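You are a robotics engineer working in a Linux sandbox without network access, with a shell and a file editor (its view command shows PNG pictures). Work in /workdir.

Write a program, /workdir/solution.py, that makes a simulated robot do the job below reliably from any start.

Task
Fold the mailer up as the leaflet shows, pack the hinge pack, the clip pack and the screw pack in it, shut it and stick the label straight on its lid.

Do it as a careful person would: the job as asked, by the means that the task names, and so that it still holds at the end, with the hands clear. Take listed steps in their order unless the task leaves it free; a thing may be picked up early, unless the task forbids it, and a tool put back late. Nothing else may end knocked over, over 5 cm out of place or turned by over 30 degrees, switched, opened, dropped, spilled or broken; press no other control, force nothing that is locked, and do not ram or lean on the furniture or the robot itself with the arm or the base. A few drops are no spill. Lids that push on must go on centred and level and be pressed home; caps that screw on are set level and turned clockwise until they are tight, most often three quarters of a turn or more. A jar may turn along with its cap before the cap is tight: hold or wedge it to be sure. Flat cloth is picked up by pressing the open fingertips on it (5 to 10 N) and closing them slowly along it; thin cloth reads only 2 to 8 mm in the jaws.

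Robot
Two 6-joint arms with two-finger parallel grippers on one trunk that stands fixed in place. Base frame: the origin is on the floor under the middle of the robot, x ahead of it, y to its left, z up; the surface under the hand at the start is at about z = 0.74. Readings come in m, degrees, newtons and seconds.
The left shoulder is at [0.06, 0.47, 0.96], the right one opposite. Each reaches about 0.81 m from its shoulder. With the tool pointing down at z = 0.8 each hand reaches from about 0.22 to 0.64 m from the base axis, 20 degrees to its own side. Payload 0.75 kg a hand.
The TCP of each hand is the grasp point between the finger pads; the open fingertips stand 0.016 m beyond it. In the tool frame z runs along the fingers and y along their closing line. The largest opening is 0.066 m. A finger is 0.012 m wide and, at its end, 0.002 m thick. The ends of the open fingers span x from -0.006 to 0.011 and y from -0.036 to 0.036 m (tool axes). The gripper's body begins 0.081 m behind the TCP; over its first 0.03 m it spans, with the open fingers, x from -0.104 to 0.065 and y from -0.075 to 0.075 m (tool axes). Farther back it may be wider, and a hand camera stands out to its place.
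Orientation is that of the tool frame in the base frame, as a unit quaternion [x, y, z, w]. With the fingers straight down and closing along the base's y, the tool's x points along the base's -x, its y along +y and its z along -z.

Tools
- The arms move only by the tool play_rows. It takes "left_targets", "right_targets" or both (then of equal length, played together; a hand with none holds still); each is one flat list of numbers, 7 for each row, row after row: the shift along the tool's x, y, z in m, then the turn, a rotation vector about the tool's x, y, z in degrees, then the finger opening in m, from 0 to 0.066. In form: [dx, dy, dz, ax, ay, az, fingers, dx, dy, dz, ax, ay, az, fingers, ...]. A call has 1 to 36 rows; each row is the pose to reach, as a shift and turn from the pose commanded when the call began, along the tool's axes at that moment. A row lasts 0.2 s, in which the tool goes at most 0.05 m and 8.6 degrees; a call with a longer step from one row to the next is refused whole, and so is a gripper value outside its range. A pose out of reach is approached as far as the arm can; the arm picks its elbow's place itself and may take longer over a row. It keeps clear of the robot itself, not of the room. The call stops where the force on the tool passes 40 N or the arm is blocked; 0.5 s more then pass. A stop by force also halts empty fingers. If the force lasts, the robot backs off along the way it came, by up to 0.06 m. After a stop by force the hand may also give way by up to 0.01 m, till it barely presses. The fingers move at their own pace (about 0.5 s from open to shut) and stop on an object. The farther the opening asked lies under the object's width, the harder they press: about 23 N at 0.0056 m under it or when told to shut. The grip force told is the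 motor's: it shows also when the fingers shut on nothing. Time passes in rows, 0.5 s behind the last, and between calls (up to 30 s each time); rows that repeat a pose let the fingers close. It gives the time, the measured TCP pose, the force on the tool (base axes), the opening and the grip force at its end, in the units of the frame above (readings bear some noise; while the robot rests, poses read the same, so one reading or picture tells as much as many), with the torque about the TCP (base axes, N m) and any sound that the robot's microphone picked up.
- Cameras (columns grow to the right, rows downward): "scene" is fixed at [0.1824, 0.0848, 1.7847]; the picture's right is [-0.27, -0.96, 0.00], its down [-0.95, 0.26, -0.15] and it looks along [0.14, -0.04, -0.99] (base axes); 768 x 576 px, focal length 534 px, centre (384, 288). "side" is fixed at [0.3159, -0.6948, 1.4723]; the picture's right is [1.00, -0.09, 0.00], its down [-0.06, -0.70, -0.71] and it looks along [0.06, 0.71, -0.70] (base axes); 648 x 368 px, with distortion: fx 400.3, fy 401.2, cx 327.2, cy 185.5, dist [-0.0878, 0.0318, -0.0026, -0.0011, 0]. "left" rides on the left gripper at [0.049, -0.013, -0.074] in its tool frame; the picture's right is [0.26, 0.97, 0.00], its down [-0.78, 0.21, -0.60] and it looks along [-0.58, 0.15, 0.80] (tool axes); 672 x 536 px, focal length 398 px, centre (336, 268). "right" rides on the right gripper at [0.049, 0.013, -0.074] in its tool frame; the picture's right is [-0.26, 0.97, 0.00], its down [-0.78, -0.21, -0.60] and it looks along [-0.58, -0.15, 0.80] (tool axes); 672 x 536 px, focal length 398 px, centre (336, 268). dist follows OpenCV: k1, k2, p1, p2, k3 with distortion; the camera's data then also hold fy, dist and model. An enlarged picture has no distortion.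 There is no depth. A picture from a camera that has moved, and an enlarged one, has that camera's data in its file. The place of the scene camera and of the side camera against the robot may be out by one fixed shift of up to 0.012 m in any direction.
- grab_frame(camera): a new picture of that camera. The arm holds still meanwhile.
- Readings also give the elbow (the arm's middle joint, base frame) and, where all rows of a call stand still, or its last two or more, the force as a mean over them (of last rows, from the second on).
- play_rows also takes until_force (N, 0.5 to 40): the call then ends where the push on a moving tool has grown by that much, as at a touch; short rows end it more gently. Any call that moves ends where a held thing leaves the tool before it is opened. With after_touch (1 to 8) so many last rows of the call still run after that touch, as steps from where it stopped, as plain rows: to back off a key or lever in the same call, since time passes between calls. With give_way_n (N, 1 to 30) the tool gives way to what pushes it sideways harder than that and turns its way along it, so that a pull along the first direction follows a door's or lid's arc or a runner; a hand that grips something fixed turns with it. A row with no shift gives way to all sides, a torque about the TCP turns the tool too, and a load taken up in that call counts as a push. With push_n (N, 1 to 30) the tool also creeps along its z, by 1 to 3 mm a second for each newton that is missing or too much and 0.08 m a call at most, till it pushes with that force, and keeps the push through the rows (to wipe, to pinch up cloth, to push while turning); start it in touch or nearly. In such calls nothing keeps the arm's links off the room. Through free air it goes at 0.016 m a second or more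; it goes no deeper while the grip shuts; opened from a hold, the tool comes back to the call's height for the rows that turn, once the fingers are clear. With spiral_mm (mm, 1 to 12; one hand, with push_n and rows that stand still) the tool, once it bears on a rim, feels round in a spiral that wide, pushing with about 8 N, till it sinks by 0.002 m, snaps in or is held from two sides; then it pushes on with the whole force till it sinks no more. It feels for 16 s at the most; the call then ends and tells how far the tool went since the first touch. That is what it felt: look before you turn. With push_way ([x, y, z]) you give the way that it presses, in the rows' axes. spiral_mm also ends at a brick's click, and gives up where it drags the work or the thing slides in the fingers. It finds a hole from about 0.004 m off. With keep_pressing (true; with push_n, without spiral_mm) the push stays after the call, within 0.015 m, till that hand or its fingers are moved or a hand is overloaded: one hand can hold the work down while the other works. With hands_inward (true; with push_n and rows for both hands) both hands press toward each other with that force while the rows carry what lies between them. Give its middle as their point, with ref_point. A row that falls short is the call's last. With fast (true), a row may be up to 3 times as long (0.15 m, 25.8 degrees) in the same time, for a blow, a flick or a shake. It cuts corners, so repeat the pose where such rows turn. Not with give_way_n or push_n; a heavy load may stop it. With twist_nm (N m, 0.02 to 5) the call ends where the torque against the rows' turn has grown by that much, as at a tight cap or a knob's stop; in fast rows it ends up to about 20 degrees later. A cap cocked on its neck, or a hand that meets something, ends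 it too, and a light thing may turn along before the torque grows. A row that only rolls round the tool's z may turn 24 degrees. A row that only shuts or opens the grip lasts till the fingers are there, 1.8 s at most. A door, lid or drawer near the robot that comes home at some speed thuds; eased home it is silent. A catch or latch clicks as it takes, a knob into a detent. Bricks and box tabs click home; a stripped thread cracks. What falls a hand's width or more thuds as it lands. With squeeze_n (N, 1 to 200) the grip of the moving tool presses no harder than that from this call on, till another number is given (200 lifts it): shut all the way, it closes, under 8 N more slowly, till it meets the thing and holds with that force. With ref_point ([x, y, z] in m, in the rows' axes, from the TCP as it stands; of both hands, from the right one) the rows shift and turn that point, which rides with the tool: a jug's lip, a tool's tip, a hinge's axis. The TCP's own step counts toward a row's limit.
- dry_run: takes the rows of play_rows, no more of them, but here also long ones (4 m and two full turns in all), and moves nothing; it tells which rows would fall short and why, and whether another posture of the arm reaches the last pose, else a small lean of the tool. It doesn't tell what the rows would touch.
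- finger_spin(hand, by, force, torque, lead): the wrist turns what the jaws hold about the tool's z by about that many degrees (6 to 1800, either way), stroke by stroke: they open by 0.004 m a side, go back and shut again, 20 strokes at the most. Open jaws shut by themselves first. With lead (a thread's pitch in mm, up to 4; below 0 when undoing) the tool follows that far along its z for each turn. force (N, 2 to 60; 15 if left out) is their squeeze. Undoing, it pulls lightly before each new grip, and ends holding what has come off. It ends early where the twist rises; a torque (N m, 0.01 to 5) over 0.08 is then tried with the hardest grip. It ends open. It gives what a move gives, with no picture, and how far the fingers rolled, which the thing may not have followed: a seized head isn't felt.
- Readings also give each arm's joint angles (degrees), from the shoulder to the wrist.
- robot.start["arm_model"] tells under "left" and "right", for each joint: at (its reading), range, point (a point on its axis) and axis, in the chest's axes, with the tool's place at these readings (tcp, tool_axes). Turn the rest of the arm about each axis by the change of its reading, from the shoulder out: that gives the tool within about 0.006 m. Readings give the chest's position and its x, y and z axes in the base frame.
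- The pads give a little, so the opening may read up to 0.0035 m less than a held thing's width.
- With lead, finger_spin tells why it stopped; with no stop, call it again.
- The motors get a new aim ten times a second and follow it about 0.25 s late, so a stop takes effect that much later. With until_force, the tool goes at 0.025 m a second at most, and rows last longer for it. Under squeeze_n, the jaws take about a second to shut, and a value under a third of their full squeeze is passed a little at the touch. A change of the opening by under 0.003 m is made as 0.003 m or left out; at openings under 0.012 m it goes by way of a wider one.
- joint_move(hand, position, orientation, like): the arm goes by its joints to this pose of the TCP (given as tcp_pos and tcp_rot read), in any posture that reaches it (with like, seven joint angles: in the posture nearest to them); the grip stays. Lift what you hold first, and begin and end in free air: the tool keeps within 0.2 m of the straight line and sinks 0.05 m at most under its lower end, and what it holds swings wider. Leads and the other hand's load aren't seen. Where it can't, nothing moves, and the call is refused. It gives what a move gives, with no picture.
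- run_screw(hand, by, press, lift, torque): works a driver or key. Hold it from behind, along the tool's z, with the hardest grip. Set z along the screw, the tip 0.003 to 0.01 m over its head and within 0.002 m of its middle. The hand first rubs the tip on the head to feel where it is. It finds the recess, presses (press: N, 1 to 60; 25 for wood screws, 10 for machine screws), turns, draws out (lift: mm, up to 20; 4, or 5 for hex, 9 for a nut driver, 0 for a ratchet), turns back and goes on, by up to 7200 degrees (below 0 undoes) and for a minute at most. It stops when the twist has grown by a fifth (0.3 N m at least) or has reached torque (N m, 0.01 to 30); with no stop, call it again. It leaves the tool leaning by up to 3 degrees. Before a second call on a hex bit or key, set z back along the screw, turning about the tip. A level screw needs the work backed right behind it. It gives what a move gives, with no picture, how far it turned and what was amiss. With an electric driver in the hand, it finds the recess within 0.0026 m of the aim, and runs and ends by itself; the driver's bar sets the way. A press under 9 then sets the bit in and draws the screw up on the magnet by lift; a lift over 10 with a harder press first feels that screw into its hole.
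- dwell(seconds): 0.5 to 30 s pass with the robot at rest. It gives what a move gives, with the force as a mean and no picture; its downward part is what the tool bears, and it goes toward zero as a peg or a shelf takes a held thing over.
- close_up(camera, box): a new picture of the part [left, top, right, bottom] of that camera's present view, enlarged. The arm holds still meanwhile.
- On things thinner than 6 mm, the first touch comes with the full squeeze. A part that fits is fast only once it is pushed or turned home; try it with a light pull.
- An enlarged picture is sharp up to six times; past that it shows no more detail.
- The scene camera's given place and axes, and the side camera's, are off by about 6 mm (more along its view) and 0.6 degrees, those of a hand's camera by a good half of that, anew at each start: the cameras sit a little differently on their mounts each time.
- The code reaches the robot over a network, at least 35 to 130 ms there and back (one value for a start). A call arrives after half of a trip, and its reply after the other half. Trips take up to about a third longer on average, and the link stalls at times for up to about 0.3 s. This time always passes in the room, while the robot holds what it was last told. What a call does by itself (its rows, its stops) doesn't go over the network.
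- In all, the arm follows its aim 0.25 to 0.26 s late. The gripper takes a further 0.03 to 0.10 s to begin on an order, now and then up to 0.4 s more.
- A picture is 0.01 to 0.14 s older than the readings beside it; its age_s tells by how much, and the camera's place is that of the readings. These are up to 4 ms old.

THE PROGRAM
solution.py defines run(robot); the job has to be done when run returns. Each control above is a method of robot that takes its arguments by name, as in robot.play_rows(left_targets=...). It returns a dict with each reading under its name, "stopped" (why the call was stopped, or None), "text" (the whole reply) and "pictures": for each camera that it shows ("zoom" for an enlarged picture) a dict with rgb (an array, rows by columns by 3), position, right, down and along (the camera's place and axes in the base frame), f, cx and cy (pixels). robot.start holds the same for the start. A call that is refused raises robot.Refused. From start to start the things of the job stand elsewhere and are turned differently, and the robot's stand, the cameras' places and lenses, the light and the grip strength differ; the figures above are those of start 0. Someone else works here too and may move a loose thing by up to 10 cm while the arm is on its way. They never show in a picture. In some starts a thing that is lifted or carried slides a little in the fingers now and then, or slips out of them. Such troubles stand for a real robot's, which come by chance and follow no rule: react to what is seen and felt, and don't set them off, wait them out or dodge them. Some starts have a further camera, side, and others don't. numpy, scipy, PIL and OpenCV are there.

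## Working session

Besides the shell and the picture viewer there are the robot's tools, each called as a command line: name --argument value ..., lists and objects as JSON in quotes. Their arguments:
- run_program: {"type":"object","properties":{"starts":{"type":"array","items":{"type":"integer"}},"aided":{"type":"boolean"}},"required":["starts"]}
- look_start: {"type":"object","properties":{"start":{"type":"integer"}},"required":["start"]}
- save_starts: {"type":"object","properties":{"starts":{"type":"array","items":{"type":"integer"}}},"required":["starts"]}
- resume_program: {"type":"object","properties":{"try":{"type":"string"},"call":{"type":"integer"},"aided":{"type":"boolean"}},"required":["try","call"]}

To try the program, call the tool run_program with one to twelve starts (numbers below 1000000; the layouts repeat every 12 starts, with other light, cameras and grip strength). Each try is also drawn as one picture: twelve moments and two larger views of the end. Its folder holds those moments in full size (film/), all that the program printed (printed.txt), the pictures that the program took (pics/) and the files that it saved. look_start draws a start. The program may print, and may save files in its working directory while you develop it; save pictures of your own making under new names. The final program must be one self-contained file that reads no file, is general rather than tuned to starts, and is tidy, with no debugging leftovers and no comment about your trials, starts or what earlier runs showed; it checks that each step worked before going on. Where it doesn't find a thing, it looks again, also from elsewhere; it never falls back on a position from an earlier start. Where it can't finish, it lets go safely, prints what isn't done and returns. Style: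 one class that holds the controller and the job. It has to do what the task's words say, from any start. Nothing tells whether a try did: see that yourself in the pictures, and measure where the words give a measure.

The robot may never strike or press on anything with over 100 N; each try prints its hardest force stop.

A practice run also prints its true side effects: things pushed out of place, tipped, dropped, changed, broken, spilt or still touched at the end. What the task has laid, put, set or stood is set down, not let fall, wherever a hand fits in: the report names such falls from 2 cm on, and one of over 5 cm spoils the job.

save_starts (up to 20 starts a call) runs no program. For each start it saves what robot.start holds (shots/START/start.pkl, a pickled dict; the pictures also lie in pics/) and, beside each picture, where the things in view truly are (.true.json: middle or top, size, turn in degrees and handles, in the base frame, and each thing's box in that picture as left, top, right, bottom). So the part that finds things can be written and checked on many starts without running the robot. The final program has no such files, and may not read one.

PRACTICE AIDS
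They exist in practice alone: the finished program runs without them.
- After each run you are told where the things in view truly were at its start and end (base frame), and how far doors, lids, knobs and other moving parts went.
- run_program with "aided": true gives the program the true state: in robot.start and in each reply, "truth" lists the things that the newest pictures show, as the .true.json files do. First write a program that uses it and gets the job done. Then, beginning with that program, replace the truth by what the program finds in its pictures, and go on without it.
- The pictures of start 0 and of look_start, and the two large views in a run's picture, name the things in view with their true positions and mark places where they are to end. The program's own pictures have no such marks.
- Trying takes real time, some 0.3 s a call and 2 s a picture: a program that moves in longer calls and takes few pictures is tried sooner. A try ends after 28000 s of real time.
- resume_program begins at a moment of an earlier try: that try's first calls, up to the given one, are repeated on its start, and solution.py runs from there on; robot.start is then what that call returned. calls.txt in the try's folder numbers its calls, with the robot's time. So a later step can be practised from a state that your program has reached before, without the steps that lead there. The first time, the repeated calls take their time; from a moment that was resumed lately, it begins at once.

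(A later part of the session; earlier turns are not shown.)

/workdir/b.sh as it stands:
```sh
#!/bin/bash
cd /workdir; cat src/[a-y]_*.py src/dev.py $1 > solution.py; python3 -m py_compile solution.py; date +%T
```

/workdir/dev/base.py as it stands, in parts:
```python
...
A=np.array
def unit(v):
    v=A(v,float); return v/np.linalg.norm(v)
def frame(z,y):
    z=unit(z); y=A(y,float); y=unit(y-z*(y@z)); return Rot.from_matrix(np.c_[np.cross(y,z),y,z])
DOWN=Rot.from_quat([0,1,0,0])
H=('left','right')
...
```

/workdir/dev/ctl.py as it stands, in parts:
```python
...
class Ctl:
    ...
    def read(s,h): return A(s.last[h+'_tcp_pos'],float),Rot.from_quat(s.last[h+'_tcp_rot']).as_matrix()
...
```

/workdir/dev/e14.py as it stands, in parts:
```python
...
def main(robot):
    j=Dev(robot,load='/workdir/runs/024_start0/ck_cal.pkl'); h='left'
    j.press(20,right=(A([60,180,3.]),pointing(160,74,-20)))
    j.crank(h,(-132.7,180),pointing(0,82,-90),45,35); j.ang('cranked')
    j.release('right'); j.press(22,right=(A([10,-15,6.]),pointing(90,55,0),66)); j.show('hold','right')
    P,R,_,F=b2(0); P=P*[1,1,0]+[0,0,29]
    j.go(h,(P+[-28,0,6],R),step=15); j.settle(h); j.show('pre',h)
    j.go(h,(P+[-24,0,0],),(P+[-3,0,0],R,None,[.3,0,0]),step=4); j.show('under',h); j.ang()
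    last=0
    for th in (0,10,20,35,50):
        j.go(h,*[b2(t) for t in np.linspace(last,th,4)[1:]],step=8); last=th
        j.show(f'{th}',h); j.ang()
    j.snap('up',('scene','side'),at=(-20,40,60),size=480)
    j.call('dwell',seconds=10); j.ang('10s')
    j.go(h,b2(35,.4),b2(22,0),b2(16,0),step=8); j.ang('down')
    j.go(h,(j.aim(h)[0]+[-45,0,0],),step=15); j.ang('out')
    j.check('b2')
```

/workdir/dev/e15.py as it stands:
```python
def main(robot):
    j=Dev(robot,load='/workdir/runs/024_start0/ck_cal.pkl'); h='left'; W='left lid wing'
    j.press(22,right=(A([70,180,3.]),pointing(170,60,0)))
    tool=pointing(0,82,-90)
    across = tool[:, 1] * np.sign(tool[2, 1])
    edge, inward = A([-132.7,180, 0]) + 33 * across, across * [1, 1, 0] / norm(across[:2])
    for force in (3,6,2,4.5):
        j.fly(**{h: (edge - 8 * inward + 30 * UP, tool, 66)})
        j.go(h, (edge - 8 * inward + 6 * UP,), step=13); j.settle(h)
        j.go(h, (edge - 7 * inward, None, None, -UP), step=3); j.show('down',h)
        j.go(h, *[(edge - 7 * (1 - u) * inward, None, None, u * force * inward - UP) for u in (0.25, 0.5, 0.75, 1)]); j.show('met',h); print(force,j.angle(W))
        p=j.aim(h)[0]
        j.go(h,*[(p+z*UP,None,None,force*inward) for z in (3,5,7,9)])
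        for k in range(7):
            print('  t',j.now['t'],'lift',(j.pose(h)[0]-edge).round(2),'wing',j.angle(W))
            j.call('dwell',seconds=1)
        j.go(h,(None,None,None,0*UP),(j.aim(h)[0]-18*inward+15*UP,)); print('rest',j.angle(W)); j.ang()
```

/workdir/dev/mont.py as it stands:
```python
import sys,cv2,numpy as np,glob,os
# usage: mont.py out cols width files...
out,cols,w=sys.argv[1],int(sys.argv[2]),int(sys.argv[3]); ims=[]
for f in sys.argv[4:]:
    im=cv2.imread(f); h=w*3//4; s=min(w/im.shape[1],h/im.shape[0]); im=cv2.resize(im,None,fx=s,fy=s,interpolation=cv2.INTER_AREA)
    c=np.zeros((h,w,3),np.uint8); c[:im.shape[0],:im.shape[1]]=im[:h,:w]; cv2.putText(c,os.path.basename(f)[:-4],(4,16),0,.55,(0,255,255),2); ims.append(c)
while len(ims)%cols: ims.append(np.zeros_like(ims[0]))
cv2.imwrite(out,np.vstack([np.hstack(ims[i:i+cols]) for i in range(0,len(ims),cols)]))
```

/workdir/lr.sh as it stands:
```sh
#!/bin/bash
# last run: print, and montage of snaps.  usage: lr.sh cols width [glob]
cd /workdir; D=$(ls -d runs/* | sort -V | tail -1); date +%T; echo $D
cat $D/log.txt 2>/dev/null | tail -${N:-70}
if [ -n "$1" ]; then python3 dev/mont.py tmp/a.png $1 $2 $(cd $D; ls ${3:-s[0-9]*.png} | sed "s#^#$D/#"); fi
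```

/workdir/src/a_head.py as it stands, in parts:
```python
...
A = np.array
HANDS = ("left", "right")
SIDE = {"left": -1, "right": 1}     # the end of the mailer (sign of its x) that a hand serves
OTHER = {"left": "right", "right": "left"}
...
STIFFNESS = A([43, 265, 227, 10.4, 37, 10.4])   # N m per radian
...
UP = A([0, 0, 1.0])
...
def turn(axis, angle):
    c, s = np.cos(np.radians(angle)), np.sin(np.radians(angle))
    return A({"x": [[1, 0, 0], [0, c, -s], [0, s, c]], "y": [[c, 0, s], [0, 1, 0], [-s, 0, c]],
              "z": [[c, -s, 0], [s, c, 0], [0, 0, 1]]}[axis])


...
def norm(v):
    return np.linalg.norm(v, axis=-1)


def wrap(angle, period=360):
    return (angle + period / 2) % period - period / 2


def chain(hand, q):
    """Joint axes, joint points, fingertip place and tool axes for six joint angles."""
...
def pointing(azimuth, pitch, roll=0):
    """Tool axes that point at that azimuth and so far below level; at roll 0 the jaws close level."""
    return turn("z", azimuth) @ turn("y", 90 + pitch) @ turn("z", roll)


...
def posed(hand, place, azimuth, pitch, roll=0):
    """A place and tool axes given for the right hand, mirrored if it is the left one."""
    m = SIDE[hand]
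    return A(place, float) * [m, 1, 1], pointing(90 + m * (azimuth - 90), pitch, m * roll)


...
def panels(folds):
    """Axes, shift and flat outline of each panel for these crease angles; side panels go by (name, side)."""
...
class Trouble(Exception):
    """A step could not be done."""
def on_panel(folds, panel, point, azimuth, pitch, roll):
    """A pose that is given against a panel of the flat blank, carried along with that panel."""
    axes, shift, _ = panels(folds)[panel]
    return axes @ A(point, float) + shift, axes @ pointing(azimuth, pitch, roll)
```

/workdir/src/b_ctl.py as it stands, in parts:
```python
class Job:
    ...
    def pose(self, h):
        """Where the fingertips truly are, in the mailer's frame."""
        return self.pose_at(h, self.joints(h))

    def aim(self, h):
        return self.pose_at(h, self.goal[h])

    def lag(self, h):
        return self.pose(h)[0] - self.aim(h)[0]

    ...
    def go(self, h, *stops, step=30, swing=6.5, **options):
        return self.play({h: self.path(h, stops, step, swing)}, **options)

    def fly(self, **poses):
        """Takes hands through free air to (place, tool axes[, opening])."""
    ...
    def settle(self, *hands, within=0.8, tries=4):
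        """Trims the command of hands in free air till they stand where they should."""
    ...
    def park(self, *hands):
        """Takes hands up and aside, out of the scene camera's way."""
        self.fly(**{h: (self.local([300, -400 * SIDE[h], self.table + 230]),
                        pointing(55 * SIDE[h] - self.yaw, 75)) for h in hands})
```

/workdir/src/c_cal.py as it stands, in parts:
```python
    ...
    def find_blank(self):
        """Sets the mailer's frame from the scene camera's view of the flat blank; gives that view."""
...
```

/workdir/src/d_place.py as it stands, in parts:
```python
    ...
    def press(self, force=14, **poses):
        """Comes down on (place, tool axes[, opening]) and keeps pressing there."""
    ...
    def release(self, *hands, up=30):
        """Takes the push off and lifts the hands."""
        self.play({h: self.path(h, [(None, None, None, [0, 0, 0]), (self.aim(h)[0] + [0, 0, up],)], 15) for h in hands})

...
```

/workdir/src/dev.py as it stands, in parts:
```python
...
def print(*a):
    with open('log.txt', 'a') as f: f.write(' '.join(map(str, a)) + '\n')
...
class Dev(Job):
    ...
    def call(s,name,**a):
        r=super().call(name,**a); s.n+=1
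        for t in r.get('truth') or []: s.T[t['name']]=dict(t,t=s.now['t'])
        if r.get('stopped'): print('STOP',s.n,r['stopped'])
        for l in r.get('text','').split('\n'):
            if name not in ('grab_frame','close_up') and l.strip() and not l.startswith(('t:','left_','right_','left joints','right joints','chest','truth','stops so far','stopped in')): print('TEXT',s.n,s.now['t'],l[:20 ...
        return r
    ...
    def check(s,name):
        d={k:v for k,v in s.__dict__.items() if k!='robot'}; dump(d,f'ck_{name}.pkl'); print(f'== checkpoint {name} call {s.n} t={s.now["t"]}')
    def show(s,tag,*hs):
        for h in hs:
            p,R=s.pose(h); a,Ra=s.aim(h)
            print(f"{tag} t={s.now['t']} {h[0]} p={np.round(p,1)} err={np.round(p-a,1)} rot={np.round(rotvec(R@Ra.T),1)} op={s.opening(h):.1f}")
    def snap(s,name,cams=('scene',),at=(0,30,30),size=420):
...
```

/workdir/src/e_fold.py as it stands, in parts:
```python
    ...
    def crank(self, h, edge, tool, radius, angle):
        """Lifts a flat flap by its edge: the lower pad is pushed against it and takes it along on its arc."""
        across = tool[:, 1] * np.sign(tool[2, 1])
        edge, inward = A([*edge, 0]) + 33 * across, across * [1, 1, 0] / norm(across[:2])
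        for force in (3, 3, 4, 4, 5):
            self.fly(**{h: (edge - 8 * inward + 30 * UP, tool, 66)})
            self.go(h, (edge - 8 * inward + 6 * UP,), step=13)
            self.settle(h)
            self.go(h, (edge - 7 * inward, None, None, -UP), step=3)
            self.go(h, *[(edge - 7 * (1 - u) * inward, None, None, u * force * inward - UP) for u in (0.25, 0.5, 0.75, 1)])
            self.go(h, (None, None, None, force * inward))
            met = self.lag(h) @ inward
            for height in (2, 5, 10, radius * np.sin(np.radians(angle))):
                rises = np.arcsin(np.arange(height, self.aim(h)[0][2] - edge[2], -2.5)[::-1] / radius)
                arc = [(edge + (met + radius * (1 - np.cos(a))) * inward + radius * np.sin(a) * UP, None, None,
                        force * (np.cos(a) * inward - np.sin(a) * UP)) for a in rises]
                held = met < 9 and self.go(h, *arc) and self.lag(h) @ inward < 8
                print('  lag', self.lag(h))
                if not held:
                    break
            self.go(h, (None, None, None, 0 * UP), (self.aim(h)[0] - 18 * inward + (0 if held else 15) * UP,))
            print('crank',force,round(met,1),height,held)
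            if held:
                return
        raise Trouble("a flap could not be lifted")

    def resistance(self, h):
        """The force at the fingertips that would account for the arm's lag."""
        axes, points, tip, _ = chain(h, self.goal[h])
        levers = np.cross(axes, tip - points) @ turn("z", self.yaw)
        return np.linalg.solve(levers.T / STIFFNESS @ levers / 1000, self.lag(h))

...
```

resume_program --try "024_start0" --call 121 --aided true

```text
start 0: the program ran to its end; ended at 232 s after 111 calls; force stops 0; side effects: pk mailer lid is still touched; picture: runs/036_start0/film.png
truly, at the start (base frame, m): mailer middle [0.317, 0.055, 0.741], turned -78.0 degrees; hinge pack middle [0.272, 0.342, 0.748], turned -142.0 degrees; mailer inside top [0.321, 0.055, 0.743], turned -78.0 degrees; clip pack middle [0.572, 0.273, 0.748], turned -105.0 degrees; screw pack middle [0.392, 0.307, 0.748], turned 17.0 degrees; label middle [0.462, -0.352, 0.815], turned -79.0 degrees; mailer right outer wall middle [0.343, -0.069, 0.741], turned to -0.0 degrees (shut 90.0, open 0.0); mailer right wall top middle [0.35, -0.099, 0.741], turned to 0.0 degrees (shut 90.0, open 0.0); mailer left back ear middle [0.371, 0.187, 0.741], turned to 0.0 degrees (shut 90.0, open 0.0); mailer right back ear middle [0.42, -0.045, 0.741], turned to 0.0 degrees (shut 90.0, open 0.0); mailer left lid wing middle [0.454, 0.193, 0.741], turned to 0.0 degrees (shut 90.0, open 0.0); mailer right inner wall middle [0.356, -0.128, 0.741], turned to 0.0 degrees (shut 90.0, open 0.0); mailer right front ear middle [0.263, -0.078, 0.741], turned to -0.0 degrees (shut 90.0, open 0.0); mailer left inner wall middle [0.278, 0.238, 0.741], turned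 to 0.0 degrees (shut 90.0, open 0.0); mailer left wall top middle [0.284, 0.208, 0.741], turned to 0.0 degrees (shut 90.0, open 0.0); mailer left outer wall middle [0.291, 0.178, 0.741], turned to -0.0 degrees (shut 90.0, open 0.0)
truly, at the end (base frame, m): mailer middle [0.339, -0.018, 0.742], turned -89.0 degrees; hinge pack middle [0.272, 0.342, 0.748], turned -142.0 degrees; mailer inside top [0.343, -0.018, 0.743], turned -89.0 degrees; clip pack middle [0.572, 0.273, 0.748], turned -105.0 degrees; screw pack middle [0.392, 0.307, 0.748], turned 17.0 degrees; label middle [0.462, -0.352, 0.815], turned -79.0 degrees; mailer right lid wing middle [0.503, -0.122, 0.742], turned to 0.1 degrees (shut 90.0, open 0.0); mailer left lid wing middle [0.499, 0.092, 0.742], turned to -0.0 degrees (shut 90.0, open 0.0); mailer lid middle [0.5, -0.015, 0.741], turned to 0.0 degrees (shut 90.0, open 0.0); mailer tuck flap middle [0.576, -0.013, 0.742], turned to 0.1 degrees (shut 90.0, open 0.0); mailer right back ear middle [0.421, -0.135, 0.742], turned to 0.1 degrees (shut 90.0, open 0.0); mailer left back ear middle [0.416, 0.102, 0.742], turned to 0.1 degrees (shut 90.0, open 0.0); mailer back wall middle [0.42, -0.016, 0.742], turned to -0.0 degrees (shut 90.0, open 0.0); mailer right outer wall middle [0.341, -0.144, 0.742], turned to 0.0 degrees (shut 90.0, open 0.0); mailer left outer wall middle [0.336, 0.108, 0.742], turned to -0.0 degrees (shut 90.0, open 0.0); mailer left wall top middle [0.335, 0.139, 0.742], turned to -0.0 degrees (shut 90.0, open 0.0)
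truly, parts that move: mailer right outer wall turns from 90 (shut) to 0 (open) degrees: -0 at the start, -0 to 0.1 on the way, 0 at the end; mailer right wall top turns from 90 (shut) to 0 (open) degrees: 0 at the start, 0 to 0 on the way, -0 at the end; mailer left back ear turns from 90 (shut) to 0 (open) degrees: 0 at the start, 0 to 0.1 on the way, 0.1 at the end; mailer right back ear turns from 90 (shut) to 0 (open) degrees: 0 at the start, 0 to 0.1 on the way, 0.1 at the end; mailer left lid wing turns from 90 (shut) to 0 (open) degrees: 0 at the start, 0 to 13.9 on the way, -0 at the end; mailer right inner wall turns from 90 (shut) to 0 (open) degrees: 0 at the start, 0 to 0 on the way, -0 at the end; mailer right front ear turns from 90 (shut) to 0 (open) degrees: -0 at the start, -0 to -0 on the way, 0 at the end; mailer left inner wall turns from 90 (shut) to 0 (open) degrees: 0 at the start, 0 to 0 on the way, -0 at the end
```

```bash
cd /workdir; ./lr.sh
```

```text
07:22:43
runs/036_start0
down t=151.2 l p=[-106.9  182.6    4.6] err=[0.1 2.6 0. ] rot=[ 0.2 -0.   0.5] op=65.5
met t=152.6 l p=[-102.3  179.6    3.2] err=[-2.3 -0.4 -1.4] rot=[-0.8 -0.2  0.8] op=66.0
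3 -0.0
  t 154.1 lift [-1.59  0.09  5.91] wing 9.2
  t 155.8 lift [-1.37  0.23  6.93] wing 10.3
  t 157.5 lift [-1.25  0.85  7.83] wing 11.3
  t 159.2 lift [-1.01  0.94  8.42] wing 12.3
  t 160.9 lift [-0.79  1.28  9.43] wing 13.2
  t 162.6 lift [-0.56  1.27  9.82] wing 13.9
  t 164.3 lift [ 25.83 -17.33  14.62] wing 0.1
rest 0.1
  ##  box [ 2. -6.  2.] -1 tilt 0  
down t=173.7 l p=[-107.8  178.5    1.5] err=[-0.8 -1.5 -3.1] rot=[-0.5  0.3  0.2] op=65.7
met t=175.1 l p=[-100.7  177.6    3. ] err=[-0.7 -2.4 -1.6] rot=[-1.9 -1.   1.2] op=66.1
6 0.3
  t 176.6 lift [ 0.3  -2.76  2.03] wing 4.9
  t 178.3 lift [ 0.53 -2.67  2.92] wing 6.0
  t 179.9 lift [ 0.94 -2.67  3.62] wing 6.9
  t 181.6 lift [ 1.38 -2.38  4.5 ] wing 7.8
  t 183.3 lift [ 1.68 -2.68  5.41] wing 8.8
  t 185.0 lift [ 1.89 -2.37  5.9 ] wing 9.7
  t 186.7 lift [ 2.35 -2.05  6.71] wing 10.6
rest -0.0
  ##  box [ 7. -6.  2.] -1 tilt 0  
down t=195.4 l p=[-107.2  180.3    4.3] err=[-0.1  0.3 -0.2] rot=[-0.1  0.1 -0. ] op=65.5
met t=196.8 l p=[-97.8 176.    3.3] err=[ 2.2 -4.  -1.3] rot=[-0.7 -0.3  0.4] op=66.0
2 -0.0
  t 198.3 lift [ 2.76 -4.17  5.77] wing 9.4
  t 200.0 lift [ 2.77 -3.75  7.36] wing 10.9
  t 201.8 lift [ 3.31 -3.87  8.15] wing 11.5
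  t 203.4 lift [ 16.65 -11.77  12.3 ] wing -0.0
  t 205.1 lift [ 16.89 -11.38  12.69] wing -0.0
  t 206.8 lift [ 17.15 -11.16  13.6 ] wing -0.0
  t 208.5 lift [ 17.56 -10.86  14.4 ] wing -0.0
rest -0.0
  ##  box [ 7. -6.  2.] -1 tilt 0  
down t=215.4 l p=[-107.9  180.6    3. ] err=[-0.9  0.6 -1.6] rot=[ 0. -0. -0.] op=65.5
met t=216.8 l p=[-97.7 175.6   3.5] err=[ 2.3 -4.4 -1.1] rot=[-1.1 -1.1  0.8] op=66.0
4.5 -0.0
  t 218.3 lift [ 3.3  -2.97  6.16] wing 9.2
  t 220.0 lift [ 3.31 -2.65  7.15] wing 10.2
  t 221.7 lift [ 3.42 -2.62  7.67] wing 10.8
  t 223.3 lift [ 3.53 -2.61  8.07] wing 11.5
  t 225.0 lift [ 3.63 -2.51  8.57] wing 12.1
  t 226.7 lift [ 3.85 -2.56  9.04] wing 12.7
  t 228.4 lift [ 3.95 -2.45  9.44] wing 13.2
rest -0.0
  ##  box [ 7. -5.  2.] -1 tilt 0  
```

```bash
cd /workdir; python3 - <<'E'
s=open('src/e_fold.py').read()
old=s[s.index("        for force in (3, 3"):s.index("    def resistance")]
new='''        for force in (4.5, 5.5, 6.5):
            self.fly(**{h: (edge - 8 * inward + 30 * UP, tool, 66)})
            self.go(h, (edge - 8 * inward + 6 * UP,), step=13)
            self.settle(h)
            self.go(h, (edge - 7 * inward, None, None, -UP), step=3)
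            self.go(h, *[(edge - 7 * (1 - u) * inward, None, None, u * force * inward - UP) for u in (0.25, 0.5, 0.75, 1)])
            met = self.lag(h) @ inward
            rises = np.arcsin(np.r_[0, 1.5, 3:radius * np.sin(np.radians(angle)):2.5] / radius)
            arc = [(edge + (max(met, 0) + radius * (1 - np.cos(a))) * inward + radius * np.sin(a) * UP, None, None,
                    force * (np.cos(a) * inward - np.sin(a) * UP)) for a in rises]
            held = met < 9 and self.go(h, *arc) and self.lag(h) @ inward < 10
            print('crank', force, round(met, 1), self.lag(h), held)
            self.go(h, (None, None, None, 0 * UP), (self.aim(h)[0] - 18 * inward + (0 if held else 15) * UP,))
            if held:
                return
        raise Trouble("a flap could not be lifted")

'''
open('src/e_fold.py','w').write(s.replace(old,new))
s=open('dev/e14.py').read()
s=s.replace("j.press(20,right=(A([60,180,3.]),pointing(160,74,-20)))","j.press(22,right=(A([70,180,3.]),pointing(170,60,0)))")
open('dev/e14.py','w').write(s)
E
./b.sh dev/e14.py
```

```text
07:23:03
```

resume_program --try "024_start0" --call 121 --aided true

```text
start 0: the program ran to its end; ended at 222 s after 69 calls; force stops 0; side effects: pk mailer is still touched; picture: runs/037_start0/film.png
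truly, at the start (base frame, m): mailer middle [0.317, 0.055, 0.741], turned -78.0 degrees; hinge pack middle [0.272, 0.342, 0.748], turned -142.0 degrees; mailer inside top [0.321, 0.055, 0.743], turned -78.0 degrees; clip pack middle [0.572, 0.273, 0.748], turned -105.0 degrees; screw pack middle [0.392, 0.307, 0.748], turned 17.0 degrees; label middle [0.462, -0.352, 0.815], turned -79.0 degrees; mailer right outer wall middle [0.343, -0.069, 0.741], turned to -0.0 degrees (shut 90.0, open 0.0); mailer right wall top middle [0.35, -0.099, 0.741], turned to 0.0 degrees (shut 90.0, open 0.0); mailer left back ear middle [0.371, 0.187, 0.741], turned to 0.0 degrees (shut 90.0, open 0.0); mailer right back ear middle [0.42, -0.045, 0.741], turned to 0.0 degrees (shut 90.0, open 0.0); mailer left lid wing middle [0.454, 0.193, 0.741], turned to 0.0 degrees (shut 90.0, open 0.0); mailer right inner wall middle [0.356, -0.128, 0.741], turned to 0.0 degrees (shut 90.0, open 0.0); mailer right front ear middle [0.263, -0.078, 0.741], turned to -0.0 degrees (shut 90.0, open 0.0); mailer left inner wall middle [0.278, 0.238, 0.741], turned to 0.0 degrees (shut 90.0, open 0.0); mailer left wall top middle [0.284, 0.208, 0.741], turned to 0.0 degrees (shut 90.0, open 0.0); mailer left outer wall middle [0.291, 0.178, 0.741], turned to -0.0 degrees (shut 90.0, open 0.0)
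truly, at the end (base frame, m): mailer middle [0.337, -0.014, 0.741], turned -88.0 degrees; hinge pack middle [0.272, 0.342, 0.748], turned -142.0 degrees; mailer inside top [0.341, -0.014, 0.743], turned -88.0 degrees; clip pack middle [0.572, 0.273, 0.748], turned -105.0 degrees; screw pack middle [0.392, 0.307, 0.748], turned 17.0 degrees; label middle [0.462, -0.352, 0.815], turned -79.0 degrees; mailer left lid wing middle [0.483, 0.096, 0.795], turned to 10.6 degrees (shut 90.0, open 0.0); mailer front wall middle [0.256, -0.017, 0.742], turned to 0.1 degrees (shut 90.0, open 0.0); mailer back wall middle [0.416, -0.012, 0.754], turned to 27.3 degrees (shut 90.0, open 0.0); mailer left back ear middle [0.411, 0.106, 0.753], turned to 0.1 degrees (shut 90.0, open 0.0); mailer right outer wall middle [0.341, -0.14, 0.742], turned to 0.0 degrees (shut 90.0, open 0.0); mailer right front ear middle [0.261, -0.135, 0.742], turned to 0.0 degrees (shut 90.0, open 0.0); mailer left outer wall middle [0.334, 0.112, 0.742], turned to 0.0 degrees (shut 90.0, open 0.0); mailer left front ear middle [0.254, 0.102, 0.742], turned to 0.0 degrees (shut 90.0, open 0.0); mailer right back ear middle [0.418, -0.131, 0.754], turned to 0.1 degrees (shut 90.0, open 0.0); mailer right wall top middle [0.342, -0.171, 0.742], turned to -0.0 degrees (shut 90.0, open 0.0)
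truly, parts that move: mailer right outer wall turns from 90 (shut) to 0 (open) degrees: -0 at the start, -0 to 0.1 on the way, 0 at the end; mailer right wall top turns from 90 (shut) to 0 (open) degrees: 0 at the start, 0 to 0 on the way, -0 at the end; mailer left back ear turns from 90 (shut) to 0 (open) degrees: 0 at the start, 0 to 0.1 on the way, 0.1 at the end; mailer right back ear turns from 90 (shut) to 0 (open) degrees: 0 at the start, 0 to 0.1 on the way, 0.1 at the end; mailer left lid wing turns from 90 (shut) to 0 (open) degrees: 0 at the start, 0 to 26 on the way, 10.6 at the end; mailer right inner wall turns from 90 (shut) to 0 (open) degrees: 0 at the start, 0 to 0 on the way, -0 at the end; mailer right front ear turns from 90 (shut) to 0 (open) degrees: -0 at the start, -0 to -0 on the way, 0 at the end; mailer left inner wall turns from 90 (shut) to 0 (open) degrees: 0 at the start, 0 to 0 on the way, -0 at the end
```

```bash
cd /workdir; ./lr.sh 2 600
```

```text
07:24:58
runs/037_start0
PLAY FAILED 136 ['left']
PLAY FAILED 137 ['left']
crank 4.5 0.0 [0. 0. 0.] False
PLAY FAILED 144 ['left']
crank 5.5 -1.1 [0. 0. 0.] False
crank 6.5 0.4 [-2.69 -2.31 -6.64] True
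  ## cranked box [ 6. -8.  2.] -1 tilt 0  Llidwing=8
hold t=189.9 r p=[ 12.4 -12.    6.9] err=[2.4 3.  0.9] rot=[-4.   2.8 -5.1] op=65.4
pre t=195.4 l p=[-115.4  180.9   35. ] err=[-1.   0.9 -0. ] rot=[0.2 0.  0.1] op=65.5
under t=197.6 l p=[-93.4 180.8  28.8] err=[-3.9  0.8 -0.2] rot=[0.  0.4 0.3] op=65.8
  ##  box [ 3. -5.  1.] 0 tilt 0  bw=1 Llidwing=16
0 t=199.2 l p=[-89.8 181.6  37. ] err=[-3.3  1.6 -0.5] rot=[0.  0.2 0.2] op=65.8
  ##  box [ 3. -5.  1.] 0 tilt 0  bw=4 Llidwing=22 lid=1
10 t=201.1 l p=[-93.6 166.1  67.2] err=[-1.2  0.3 -0.1] rot=[-0.2  0.3  0.1] op=65.8
  ##  box [ 3. -5.  1.] 0 tilt 0  bw=12 Llidwing=22 lid=7
20 t=203.0 l p=[-97.4 149.8  88. ] err=[-2.1  0.7 -0.5] rot=[ 0.  -0.1  0.3] op=66.0
  ##  box [ 3. -5.  1.] 0 tilt 0  bw=21 Llidwing=24 lid=9
35 t=204.9 l p=[-99.4 123.9 109.8] err=[-2.3  1.8 -1.3] rot=[-0.3 -0.2  0.6] op=66.0
  ##  box [ 3. -5.  1.] 0 tilt 0  bw=36 Llidwing=23 lid=9
50 t=206.8 l p=[-99.1  86.7 124.6] err=[-2.8  2.4 -0.6] rot=[-0.2  0.1  0.5] op=66.0
  ##  box [ 3. -5.  1.] 0 tilt 0  bw=54 Llidwing=23 lid=9
  ## up box [ 3. -5.  1.] 0 tilt 0  bw=54 Llidwing=23 lid=9
  ## 10s box [ 3. -6.  1.] 0 tilt 0  bw=55 Llidwing=23 lid=8
  ## down box [ 3. -6.  1.] 0 tilt 0  bw=27 Llidwing=11 lid=1
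  ## out box [ 3. -6.  1.] 0 tilt 0  bw=27 Llidwing=11
== checkpoint b2 call 190 t=222.2
```

```bash
cd /workdir
cat > dev/e15.py <<'E'
def main(robot):
  j=Dev(robot,load='/workdir/runs/024_start0/ck_cal.pkl')
  for h in HANDS:
    m=SIDE[h]; W=h+' lid wing'
    j.press(22,**{OTHER[h]:posed(OTHER[h],(70,180,3.),170,60,0)})
    tool=posed(h,(0,0,0),180,82,90)[1]
    across = tool[:, 1] * np.sign(tool[2, 1])
    edge, inward = A([m*132.7,180, 0]) + 33 * across, across * [1, 1, 0] / norm(across[:2])
    z=lambda: (j.pose(h)[0]-33*j.pose(h)[1][:,1]*np.sign(j.pose(h)[1][2,1])-[m*132.7,180,0]).round(1)
    for force,down in ((4.5,1),(4.5,5),(4.5,1),(4.5,5),(3.5,5)):
        j.fly(**{h: (edge - 8 * inward + 30 * UP, tool, 66)})
        j.go(h, (edge - 8 * inward + 6 * UP,), step=13); j.settle(h)
        j.go(h, (edge - 7 * inward, None, None, -UP), step=3); o=[z()]
        j.go(h, *[(edge - 7 * (1 - u) * inward, None, None, u * 3 * inward - UP) for u in (0.25, 0.5, 0.75, 1)]); o+=[z()]
        j.go(h,(None,None,None,3*inward-down*UP),(None,)); o+=[z()]
        j.go(h,(None,None,None,force*inward-down*UP),(None,None,None,force*inward)); o+=[z()]
        rises = np.arcsin(np.r_[1.5, 3:14:2.5] / 45)
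        arc = [(edge + 45 * (1 - np.cos(a)) * inward + 45 * np.sin(a) * UP, None, None, force * (np.cos(a) * inward - np.sin(a) * UP)+UP*a*4) for a in rises]
        j.go(h,*arc); o+=[z()]
        print(h,force,down,*o,j.angle(W))
        j.go(h,(None,None,None,0*UP),(j.aim(h)[0]-18*inward+15*UP,)); print('  rest',j.angle(W))
    j.release(OTHER[h]); j.park(*HANDS); j.find_blank()
E
./b.sh dev/e15.py
```

```text
07:25:35
```

resume_program --try "024_start0" --call 121 --aided true

```text
start 0: the program ran to its end; ended at 294 s after 158 calls; force stops 0; side effects: none; picture: runs/038_start0/film.png
truly, at the start (base frame, m): mailer middle [0.317, 0.055, 0.741], turned -78.0 degrees; hinge pack middle [0.272, 0.342, 0.748], turned -142.0 degrees; mailer inside top [0.321, 0.055, 0.743], turned -78.0 degrees; clip pack middle [0.572, 0.273, 0.748], turned -105.0 degrees; screw pack middle [0.392, 0.307, 0.748], turned 17.0 degrees; label middle [0.462, -0.352, 0.815], turned -79.0 degrees; mailer right outer wall middle [0.343, -0.069, 0.741], turned to -0.0 degrees (shut 90.0, open 0.0); mailer right wall top middle [0.35, -0.099, 0.741], turned to 0.0 degrees (shut 90.0, open 0.0); mailer left back ear middle [0.371, 0.187, 0.741], turned to 0.0 degrees (shut 90.0, open 0.0); mailer right back ear middle [0.42, -0.045, 0.741], turned to 0.0 degrees (shut 90.0, open 0.0); mailer left lid wing middle [0.454, 0.193, 0.741], turned to 0.0 degrees (shut 90.0, open 0.0); mailer right inner wall middle [0.356, -0.128, 0.741], turned to 0.0 degrees (shut 90.0, open 0.0); mailer right front ear middle [0.263, -0.078, 0.741], turned to -0.0 degrees (shut 90.0, open 0.0); mailer left inner wall middle [0.278, 0.238, 0.741], turned to 0.0 degrees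 (shut 90.0, open 0.0); mailer left wall top middle [0.284, 0.208, 0.741], turned to 0.0 degrees (shut 90.0, open 0.0); mailer left outer wall middle [0.291, 0.178, 0.741], turned to -0.0 degrees (shut 90.0, open 0.0)
truly, at the end (base frame, m): mailer middle [0.34, -0.014, 0.742], turned -89.0 degrees; hinge pack middle [0.272, 0.342, 0.748], turned -142.0 degrees; mailer inside top [0.344, -0.014, 0.743], turned -89.0 degrees; clip pack middle [0.572, 0.273, 0.748], turned -105.0 degrees; screw pack middle [0.392, 0.307, 0.748], turned 17.0 degrees; label middle [0.462, -0.352, 0.815], turned -79.0 degrees; label feeder middle [0.501, -0.344, 0.777], turned -79.0 degrees; mailer right inner wall middle [0.345, -0.201, 0.742], turned to -0.0 degrees (shut 90.0, open 0.0); mailer left inner wall middle [0.336, 0.173, 0.742], turned to -0.0 degrees (shut 90.0, open 0.0); mailer right wall top middle [0.344, -0.171, 0.742], turned to -0.0 degrees (shut 90.0, open 0.0); mailer left wall top middle [0.337, 0.142, 0.742], turned to -0.0 degrees (shut 90.0, open 0.0); mailer right outer wall middle [0.343, -0.14, 0.742], turned to 0.0 degrees (shut 90.0, open 0.0); mailer right front ear middle [0.263, -0.135, 0.742], turned to 0.0 degrees (shut 90.0, open 0.0); mailer left outer wall middle [0.338, 0.112, 0.742], turned to 0.0 degrees (shut 90.0, open 0.0); mailer left front ear middle [0.258, 0.102, 0.742], turned to 0.0 degrees (shut 90.0, open 0.0); mailer right back ear middle [0.423, -0.131, 0.742], turned to 0.1 degrees (shut 90.0, open 0.0)
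truly, parts that move: mailer right outer wall turns from 90 (shut) to 0 (open) degrees: -0 at the start, -0 to 0.1 on the way, 0 at the end; mailer right wall top turns from 90 (shut) to 0 (open) degrees: 0 at the start, 0 to 0 on the way, -0 at the end; mailer left back ear turns from 90 (shut) to 0 (open) degrees: 0 at the start, 0 to 0.1 on the way, 0.1 at the end; mailer right back ear turns from 90 (shut) to 0 (open) degrees: 0 at the start, 0 to 0.1 on the way, 0.1 at the end; mailer left lid wing turns from 90 (shut) to 0 (open) degrees: 0 at the start, 0 to 20.7 on the way, 6.1 at the end; mailer right inner wall turns from 90 (shut) to 0 (open) degrees: 0 at the start, 0 to 0 on the way, -0 at the end; mailer right front ear turns from 90 (shut) to 0 (open) degrees: -0 at the start, -0 to -0 on the way, 0 at the end; mailer left inner wall turns from 90 (shut) to 0 (open) degrees: 0 at the start, 0 to 0 on the way, -0 at the end
```

```bash
cd /workdir; ./lr.sh
```

```text
07:28:27
runs/038_start0
left 4.5 1 [-6.8  1.6 -1.7] [-1.2 -2.8 -1.4] [-1.2 -2.7 -1.4] [-0.8 -2.6 -1.6] [ 2.9 -1.1 13. ] 19.6
  rest 3.6
left 4.5 5 [-5.7  1.8 -1.4] [ 0.8 -1.3 -2.2] [ 0.7 -1.3 -2.1] [ 0.8 -1.1 -2.4] [ 3.  -0.2 10.5] 18.4
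  rest 4.1
left 4.5 1 [-6.   2.8 -0.3] [ 1.4 -4.6 -2.5] [ 1.5 -4.5 -2.5] [ 1.7 -4.5 -2.2] [ 3.2 -4.   9.5] 17.3
  rest 4.3
left 4.5 5 [-9.1  0.9 -0.6] [ 1.7 -5.1 -2.2] [ 1.8 -5.1 -2.4] [ 1.5 -5.2 -2.3] [ 3.8 -4.9 10.5] 18.7
  rest 4.7
left 3.5 5 [-6.6  0.9  1.2] [ 1.8 -2.9 -0.9] [ 1.6 -2.9 -2.4] [ 2.  -3.3 -1.9] [ 4.2 -2.2 11.6] 20.7
  rest 6.1
right 4.5 1 [ 6.1  0.4 -0.9] [ 2.7 -0.6 -0.6] [ 2.6 -0.6 -0.5] [ 2.  -0.3 -0.8] [-1.1  1.2 13.8] 19.6
  rest 3.8
right 4.5 5 [ 7.6  0.7 -0.8] [ 0.3 -3.  -0.8] [ 0.4 -2.9 -0.8] [ 0.5 -3.  -0.8] [-2.  -2.  10.5] 17.9
  rest 4.2
right 4.5 1 [7.3 4.  2.6] [ 0.1 -0.9 -0.6] [ 0.1 -0.9 -0.6] [ 0.1 -1.  -0.6] [-2.9 -0.4 13.8] 20.0
  rest 4.8
right 4.5 5 [ 4.8 -0.3  1. ] [-0.7 -3.  -0.5] [-0.6 -3.1 -0.6] [-0.7 -3.  -0.8] [-3.8 -2.3 13.9] 22.3
  rest 6.0
right 3.5 5 [ 7.7  0.9 -0.9] [-1.9 -2.9 -0.9] [-1.8 -3.  -0.8] [-1.8 -3.1 -1. ] [-4.6 -2.9 11.1] 21.8
  rest 6.7
```

```bash
cd /workdir; python3 - <<'E'
s=open('src/e_fold.py').read()
old=s[s.index("        for force in (4.5"):s.index("    def resistance")]
new='''        for force in (4.5, 5.5, 6.5):
            self.fly(**{h: (edge - 9 * inward + 30 * UP, tool, 66)})
            self.go(h, (edge - 9 * inward + 6 * UP,), step=13)
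            self.settle(h)
            self.go(h, (edge - 8 * inward,), (None, None, None, -4 * UP), step=3)
            foot = edge + self.lag(h)[2] * UP
            self.go(h, *[(foot - 8 * (1 - u) * inward, None, None, 3 * u * inward - 1.5 * UP) for u in (0.25, 0.5, 0.75, 1)])
            self.go(h, (None, None, None, 3 * inward - 5 * UP), (None,))
            self.go(h, (None, None, None, force * inward - 4 * UP), (None, None, None, force * inward))
            met = self.lag(h) @ inward
            rises = np.arcsin(np.r_[1.5, 3:radius * np.sin(np.radians(angle)):2.5] / radius)
            arc = [(foot + (max(met, 0) + radius * (1 - np.cos(a))) * inward + radius * np.sin(a) * UP, None, None,
                    force * (np.cos(a) * inward - np.sin(a) * UP) + min(4 * a, 1.2) * (np.cos(a) * UP + np.sin(a) * inward))
                   for a in rises]
            held = met < 9 and self.go(h, *arc) and self.lag(h) @ inward < 10
            print('crank', force, (foot - edge)[2].round(1), round(met, 1), self.lag(h), held)
            self.go(h, (None, None, None, 0 * UP), (self.aim(h)[0] - 18 * inward + (0 if held else 15) * UP,))
            if held:
                return
        raise Trouble("a flap could not be lifted")

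'''
open('src/e_fold.py','w').write(s.replace(old,new))
E
cat > dev/e14.py <<'E'
def pad(h,folds,panel,point,a,s,op,F=0):
    m=SIDE[h]; P,R=on_panel(folds,panel,A(point)*[m,1,1],90+m*(90+a),s,m*90)
    n=panels(folds)[panel][0][:,2]; inner=R[:,1]*np.sign(R[:,1]@n)
    return P+op/2*inner,R,op,F*panels(folds)['lid'][0][:,2]
def table(T,x): T=A(T,float); return [np.interp(x,T[:,0],c) for c in T.T[1:]]
def b2(th,F=None):
    ph,w,a,s=table([(0,0,31,0,5),(5,3,31,0,0),(10,6,28,0,-3),(20,9,24,0,-6),(35,9,23,5,-8),(50,9,23,10,-8),(100,9,23,20,-8)],th)
    return pad('left',{'back':th,'lid':ph,('wing',-1):w},('wing',-1),(106,180,0),a,s,66,1.1*min(1,th/15) if F is None else F)
def main(robot):
    j=Dev(robot,load='/workdir/runs/024_start0/ck_cal.pkl'); h='left'
    j.press(22,right=(A([70,180,3.]),pointing(170,60,0)))
    j.crank(h,(-132.7,180),pointing(0,82,-90),45,32); j.ang('cranked')
    j.release('right'); j.press(22,right=(A([10,-15,6.]),pointing(90,55,0),66)); j.show('hold','right')
    P,R,_,F=b2(0); P=P*[1,1,0]+[0,0,29]
    j.go(h,(P+[-30,0,6],R),step=15); j.settle(h); j.show('pre',h)
    j.go(h,(P+[-26,0,0],),(P+[-3,0,0],R,None,[.6,0,0]),step=4); j.show('under',h); j.ang()
    j.go(h,*[b2(t) for t in np.arange(0,91,5)],step=10); j.show('90',h); j.ang()
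    j.snap('up',('scene','side'),at=(-20,40,60),size=480)
    for wait in (0,10,30,90):
        if wait:
            j.go(h,*[b2(t) for t in np.arange(55,91,5)],step=10); j.ang('up')
            for k in range(max(1,wait//30)): j.call('dwell',seconds=min(wait,30))
            j.show('held',h); j.ang()
        j.go(h,*[b2(t,(t-50)/40) for t in (80,70,60,50)],b2(36,0),step=10); print(wait,'rest',j.angle('back wall')); j.ang()
    j.call('dwell',seconds=20); print('later',j.angle('back wall'))
    j.check('b2')
E
./b.sh dev/e14.py
```

```text
07:28:59
```

resume_program --try "024_start0" --call 121 --aided true

```text
start 0: the program ran to its end; ended at 366 s after 63 calls; force stops 0; side effects: pk mailer is still touched; picture: runs/039_start0/film.png
truly, at the start (base frame, m): mailer middle [0.317, 0.055, 0.741], turned -78.0 degrees; hinge pack middle [0.272, 0.342, 0.748], turned -142.0 degrees; mailer inside top [0.321, 0.055, 0.743], turned -78.0 degrees; clip pack middle [0.572, 0.273, 0.748], turned -105.0 degrees; screw pack middle [0.392, 0.307, 0.748], turned 17.0 degrees; label middle [0.462, -0.352, 0.815], turned -79.0 degrees; mailer right outer wall middle [0.343, -0.069, 0.741], turned to -0.0 degrees (shut 90.0, open 0.0); mailer right wall top middle [0.35, -0.099, 0.741], turned to 0.0 degrees (shut 90.0, open 0.0); mailer left back ear middle [0.371, 0.187, 0.741], turned to 0.0 degrees (shut 90.0, open 0.0); mailer right back ear middle [0.42, -0.045, 0.741], turned to 0.0 degrees (shut 90.0, open 0.0); mailer left lid wing middle [0.454, 0.193, 0.741], turned to 0.0 degrees (shut 90.0, open 0.0); mailer right inner wall middle [0.356, -0.128, 0.741], turned to 0.0 degrees (shut 90.0, open 0.0); mailer right front ear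 middle [0.263, -0.078, 0.741], turned to -0.0 degrees (shut 90.0, open 0.0); mailer left inner wall middle [0.278, 0.238, 0.741], turned to 0.0 degrees (shut 90.0, open 0.0); mailer left wall top middle [0.284, 0.208, 0.741], turned to 0.0 degrees (shut 90.0, open 0.0); mailer left outer wall middle [0.291, 0.178, 0.741], turned to -0.0 degrees (shut 90.0, open 0.0)
truly, at the end (base frame, m): mailer middle [0.334, -0.013, 0.741], turned -89.0 degrees; hinge pack middle [0.272, 0.342, 0.748], turned -142.0 degrees; mailer inside top [0.338, -0.013, 0.743], turned -89.0 degrees; clip pack middle [0.572, 0.273, 0.748], turned -105.0 degrees; screw pack middle [0.392, 0.307, 0.748], turned 17.0 degrees; label middle [0.462, -0.352, 0.815], turned -79.0 degrees; mailer front wall middle [0.252, -0.014, 0.742], turned to 0.0 degrees (shut 90.0, open 0.0); mailer back wall middle [0.415, -0.011, 0.741], turned to -0.0 degrees (shut 90.0, open 0.0); mailer right outer wall middle [0.336, -0.139, 0.742], turned to 0.0 degrees (shut 90.0, open 0.0); mailer left lid wing middle [0.494, 0.097, 0.743], turned to 5.0 degrees (shut 90.0, open 0.0); mailer left back ear middle [0.412, 0.107, 0.742], turned to 0.1 degrees (shut 90.0, open 0.0); mailer right front ear middle [0.256, -0.133, 0.742], turned to 0.0 degrees (shut 90.0, open 0.0); mailer left outer wall middle [0.331, 0.113, 0.741], turned to 0.0 degrees (shut 90.0, open 0.0); mailer left front ear middle [0.251, 0.104, 0.742], turned to 0.0 degrees (shut 90.0, open 0.0); mailer right back ear middle [0.416, -0.13, 0.742], turned to 0.1 degrees (shut 90.0, open 0.0); mailer right wall top middle [0.337, -0.17, 0.742], turned to -0.0 degrees (shut 90.0, open 0.0)
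truly, parts that move: mailer right outer wall turns from 90 (shut) to 0 (open) degrees: -0 at the start, -0 to 0.1 on the way, 0 at the end; mailer right wall top turns from 90 (shut) to 0 (open) degrees: 0 at the start, 0 to 0 on the way, -0 at the end; mailer left back ear turns from 90 (shut) to 0 (open) degrees: 0 at the start, 0 to 0.1 on the way, 0.1 at the end; mailer right back ear turns from 90 (shut) to 0 (open) degrees: 0 at the start, 0 to 0.1 on the way, 0.1 at the end; mailer left lid wing turns from 90 (shut) to 0 (open) degrees: 0 at the start, 0 to 21.3 on the way, 5 at the end; mailer right inner wall turns from 90 (shut) to 0 (open) degrees: 0 at the start, 0 to 0 on the way, -0 at the end; mailer right front ear turns from 90 (shut) to 0 (open) degrees: -0 at the start, -0 to -0 on the way, 0 at the end; mailer left inner wall turns from 90 (shut) to 0 (open) degrees: 0 at the start, 0 to 0 on the way, -0 at the end
```

```bash
cd /workdir; ./lr.sh 2 600
```

```text
07:33:07
runs/039_start0
crank 4.5 -2.8 -1.4 [-3.86  1.49 -5.41] True
  ## cranked box [ 4. -8.  2.] -1 tilt 0  Llidwing=6
hold t=167.9 r p=[ 12.  -13.    7.1] err=[2.  2.  1.1] rot=[-3.8  2.8 -4.6] op=65.3
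pre t=170.9 l p=[-114.8  179.6   35. ] err=[-0.1 -0.4  0. ] rot=[-0.2 -0.2  0.1] op=65.5
under t=173.1 l p=[-85.8 179.5  30.1] err=[ 2.  -0.5  1.1] rot=[-0.3 -0.3  0.2] op=65.5
  ##  box [ 2. -7.  1.] -1 tilt 0  Llidwing=4
90 t=181.9 l p=[-93.7  -0.5 119.8] err=[ 2.6 -6.  -2.4] rot=[-0.2  0.3 -1.2] op=65.5
  ##  box [ 2. -7.  1.] -1 tilt 0  
  ## up box [ 2. -7.  1.] -1 tilt 0  
0 rest 0.0
  ##  box [ 2. -7.  1.] -1 tilt 0  Llidwing=5
  ## up box [ 2. -7.  1.] -1 tilt 0  
held t=201.4 l p=[-94.9  -1.3 118.4] err=[ 1.5 -6.8 -3.8] rot=[-0.3  0.4 -1.4] op=65.5
  ##  box [ 2. -7.  1.] -1 tilt 0  
10 rest -0.0
  ##  box [ 2. -7.  1.] -1 tilt 0  Llidwing=5
  ## up box [ 2. -8.  1.] -1 tilt 0  
held t=240.6 l p=[-95.9  -3.9 116.8] err=[ 0.5 -9.4 -5.4] rot=[-0.5  0.6 -1.3] op=65.5
  ##  box [ 2. -8.  1.] -1 tilt 0  
30 rest -0.0
  ##  box [ 2. -8.  1.] -1 tilt 0  Llidwing=5
  ## up box [ 2. -8.  1.] -1 tilt 0  
held t=341.0 l p=[-94.9  -4.3 115.9] err=[ 1.5 -9.8 -6.3] rot=[-0.3  1.  -1.5] op=65.5
  ##  box [ 2. -9.  1.] -1 tilt 0  
90 rest -0.0
  ##  box [ 2. -9.  1.] -1 tilt 0  Llidwing=5
later -0.0
== checkpoint b2 call 184 t=365.7
```

```bash
cd /workdir; cat > src/e_fold.py <<'E'
    # ------------------------------------------------------------------ folding
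    def give(self, h, way):
        """How many mm the fingertips yield to each newton along that way."""
        axes, points, tip, _ = chain(h, self.goal[h])
        levers = np.cross(axes, tip - points) @ turn("z", self.yaw) @ way
        return (levers ** 2 / STIFFNESS).sum() / 1000

    def swing(self, h, stops, within=1.5, most=5, step=10):
        """Follows stops along a flap's arc, then pushes on along it till the fingertips are at the last one."""
        if not self.go(h, *stops, step=step):
            return False
        way, push, more = unit(stops[-1][0] - stops[-2][0]), self.push[h], 0
        for _ in range(5):
            short = -self.lag(h) @ way
            if short < within or more >= most:
                break
            more = min(most, more + 0.8 * short / self.give(h, way))
            print('  more', round(short, 1), round(more, 1))
            if not self.go(h, (None, None, None, push + more * way), (None,)):
                return False
        return True

    def crank(self, h, edge, tool, radius, angle):
        """Lifts a flat flap by its edge: the lower pad is pushed against it and takes it along on its arc."""
        across = tool[:, 1] * np.sign(tool[2, 1])
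        edge, inward = A([*edge, 0]) + 33 * across, unit(across * [1, 1, 0])
        for force in (4.5, 5.5, 6.5):
            self.fly(**{h: (edge - 9 * inward + 30 * UP, tool, 66)})
            self.go(h, (edge - 9 * inward + 6 * UP,), step=13)
            self.settle(h)
            self.go(h, (edge - 8 * inward,), (None, None, None, -4 * UP), step=3)
            foot = edge + self.lag(h)[2] * UP
            self.go(h, *[(foot - 8 * (1 - u) * inward, None, None, 3 * u * inward - 1.5 * UP) for u in (0.25, 0.5, 0.75, 1)])
            self.go(h, (None, None, None, 3 * inward - 5 * UP), (None,))
            self.go(h, (None, None, None, force * inward - 4 * UP), (None, None, None, force * inward))
            met, top = self.lag(h) @ inward, np.radians(angle)
            arc = [(foot + (max(met, 0) + radius * (1 - np.cos(a))) * inward + radius * np.sin(a) * UP, None, None,
                    force * (np.cos(a) * inward - np.sin(a) * UP) + min(4 * a, 1.2) * (np.cos(a) * UP + np.sin(a) * inward))
                   for a in np.r_[1.5 / radius, np.linspace(3 / radius, top, int(radius * top / 2.5))]]
            held = met < 9 and self.swing(h, arc) and self.lag(h) @ inward < 10
            print('crank', force, (foot - edge)[2].round(1), round(met, 1), self.lag(h), held)
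            self.go(h, (None, None, None, 0 * UP), (self.aim(h)[0] - 18 * inward + (0 if held else 15) * UP,))
            if held:
                return
        raise Trouble("a flap could not be lifted")
E
python3 - <<'E'
s=open('/workdir/src/a_head.py').read()
s=s.replace('''def wrap(angle''','''def unit(v):
    return v / (norm(v) + 1e-9)


def wrap(angle''')
open('/workdir/src/a_head.py','w').write(s)
s=open('/workdir/dev/e14.py').read()
s=s.replace("45,32)","45,34)").replace("[0,0,29]","[0,0,28]")
s=s.replace("    j.snap('up'","    if j.angle('back wall')<50: return\n    j.snap('up'")
open('/workdir/dev/e14.py','w').write(s)
E
./b.sh dev/e14.py
```

```text
07:33:40
```

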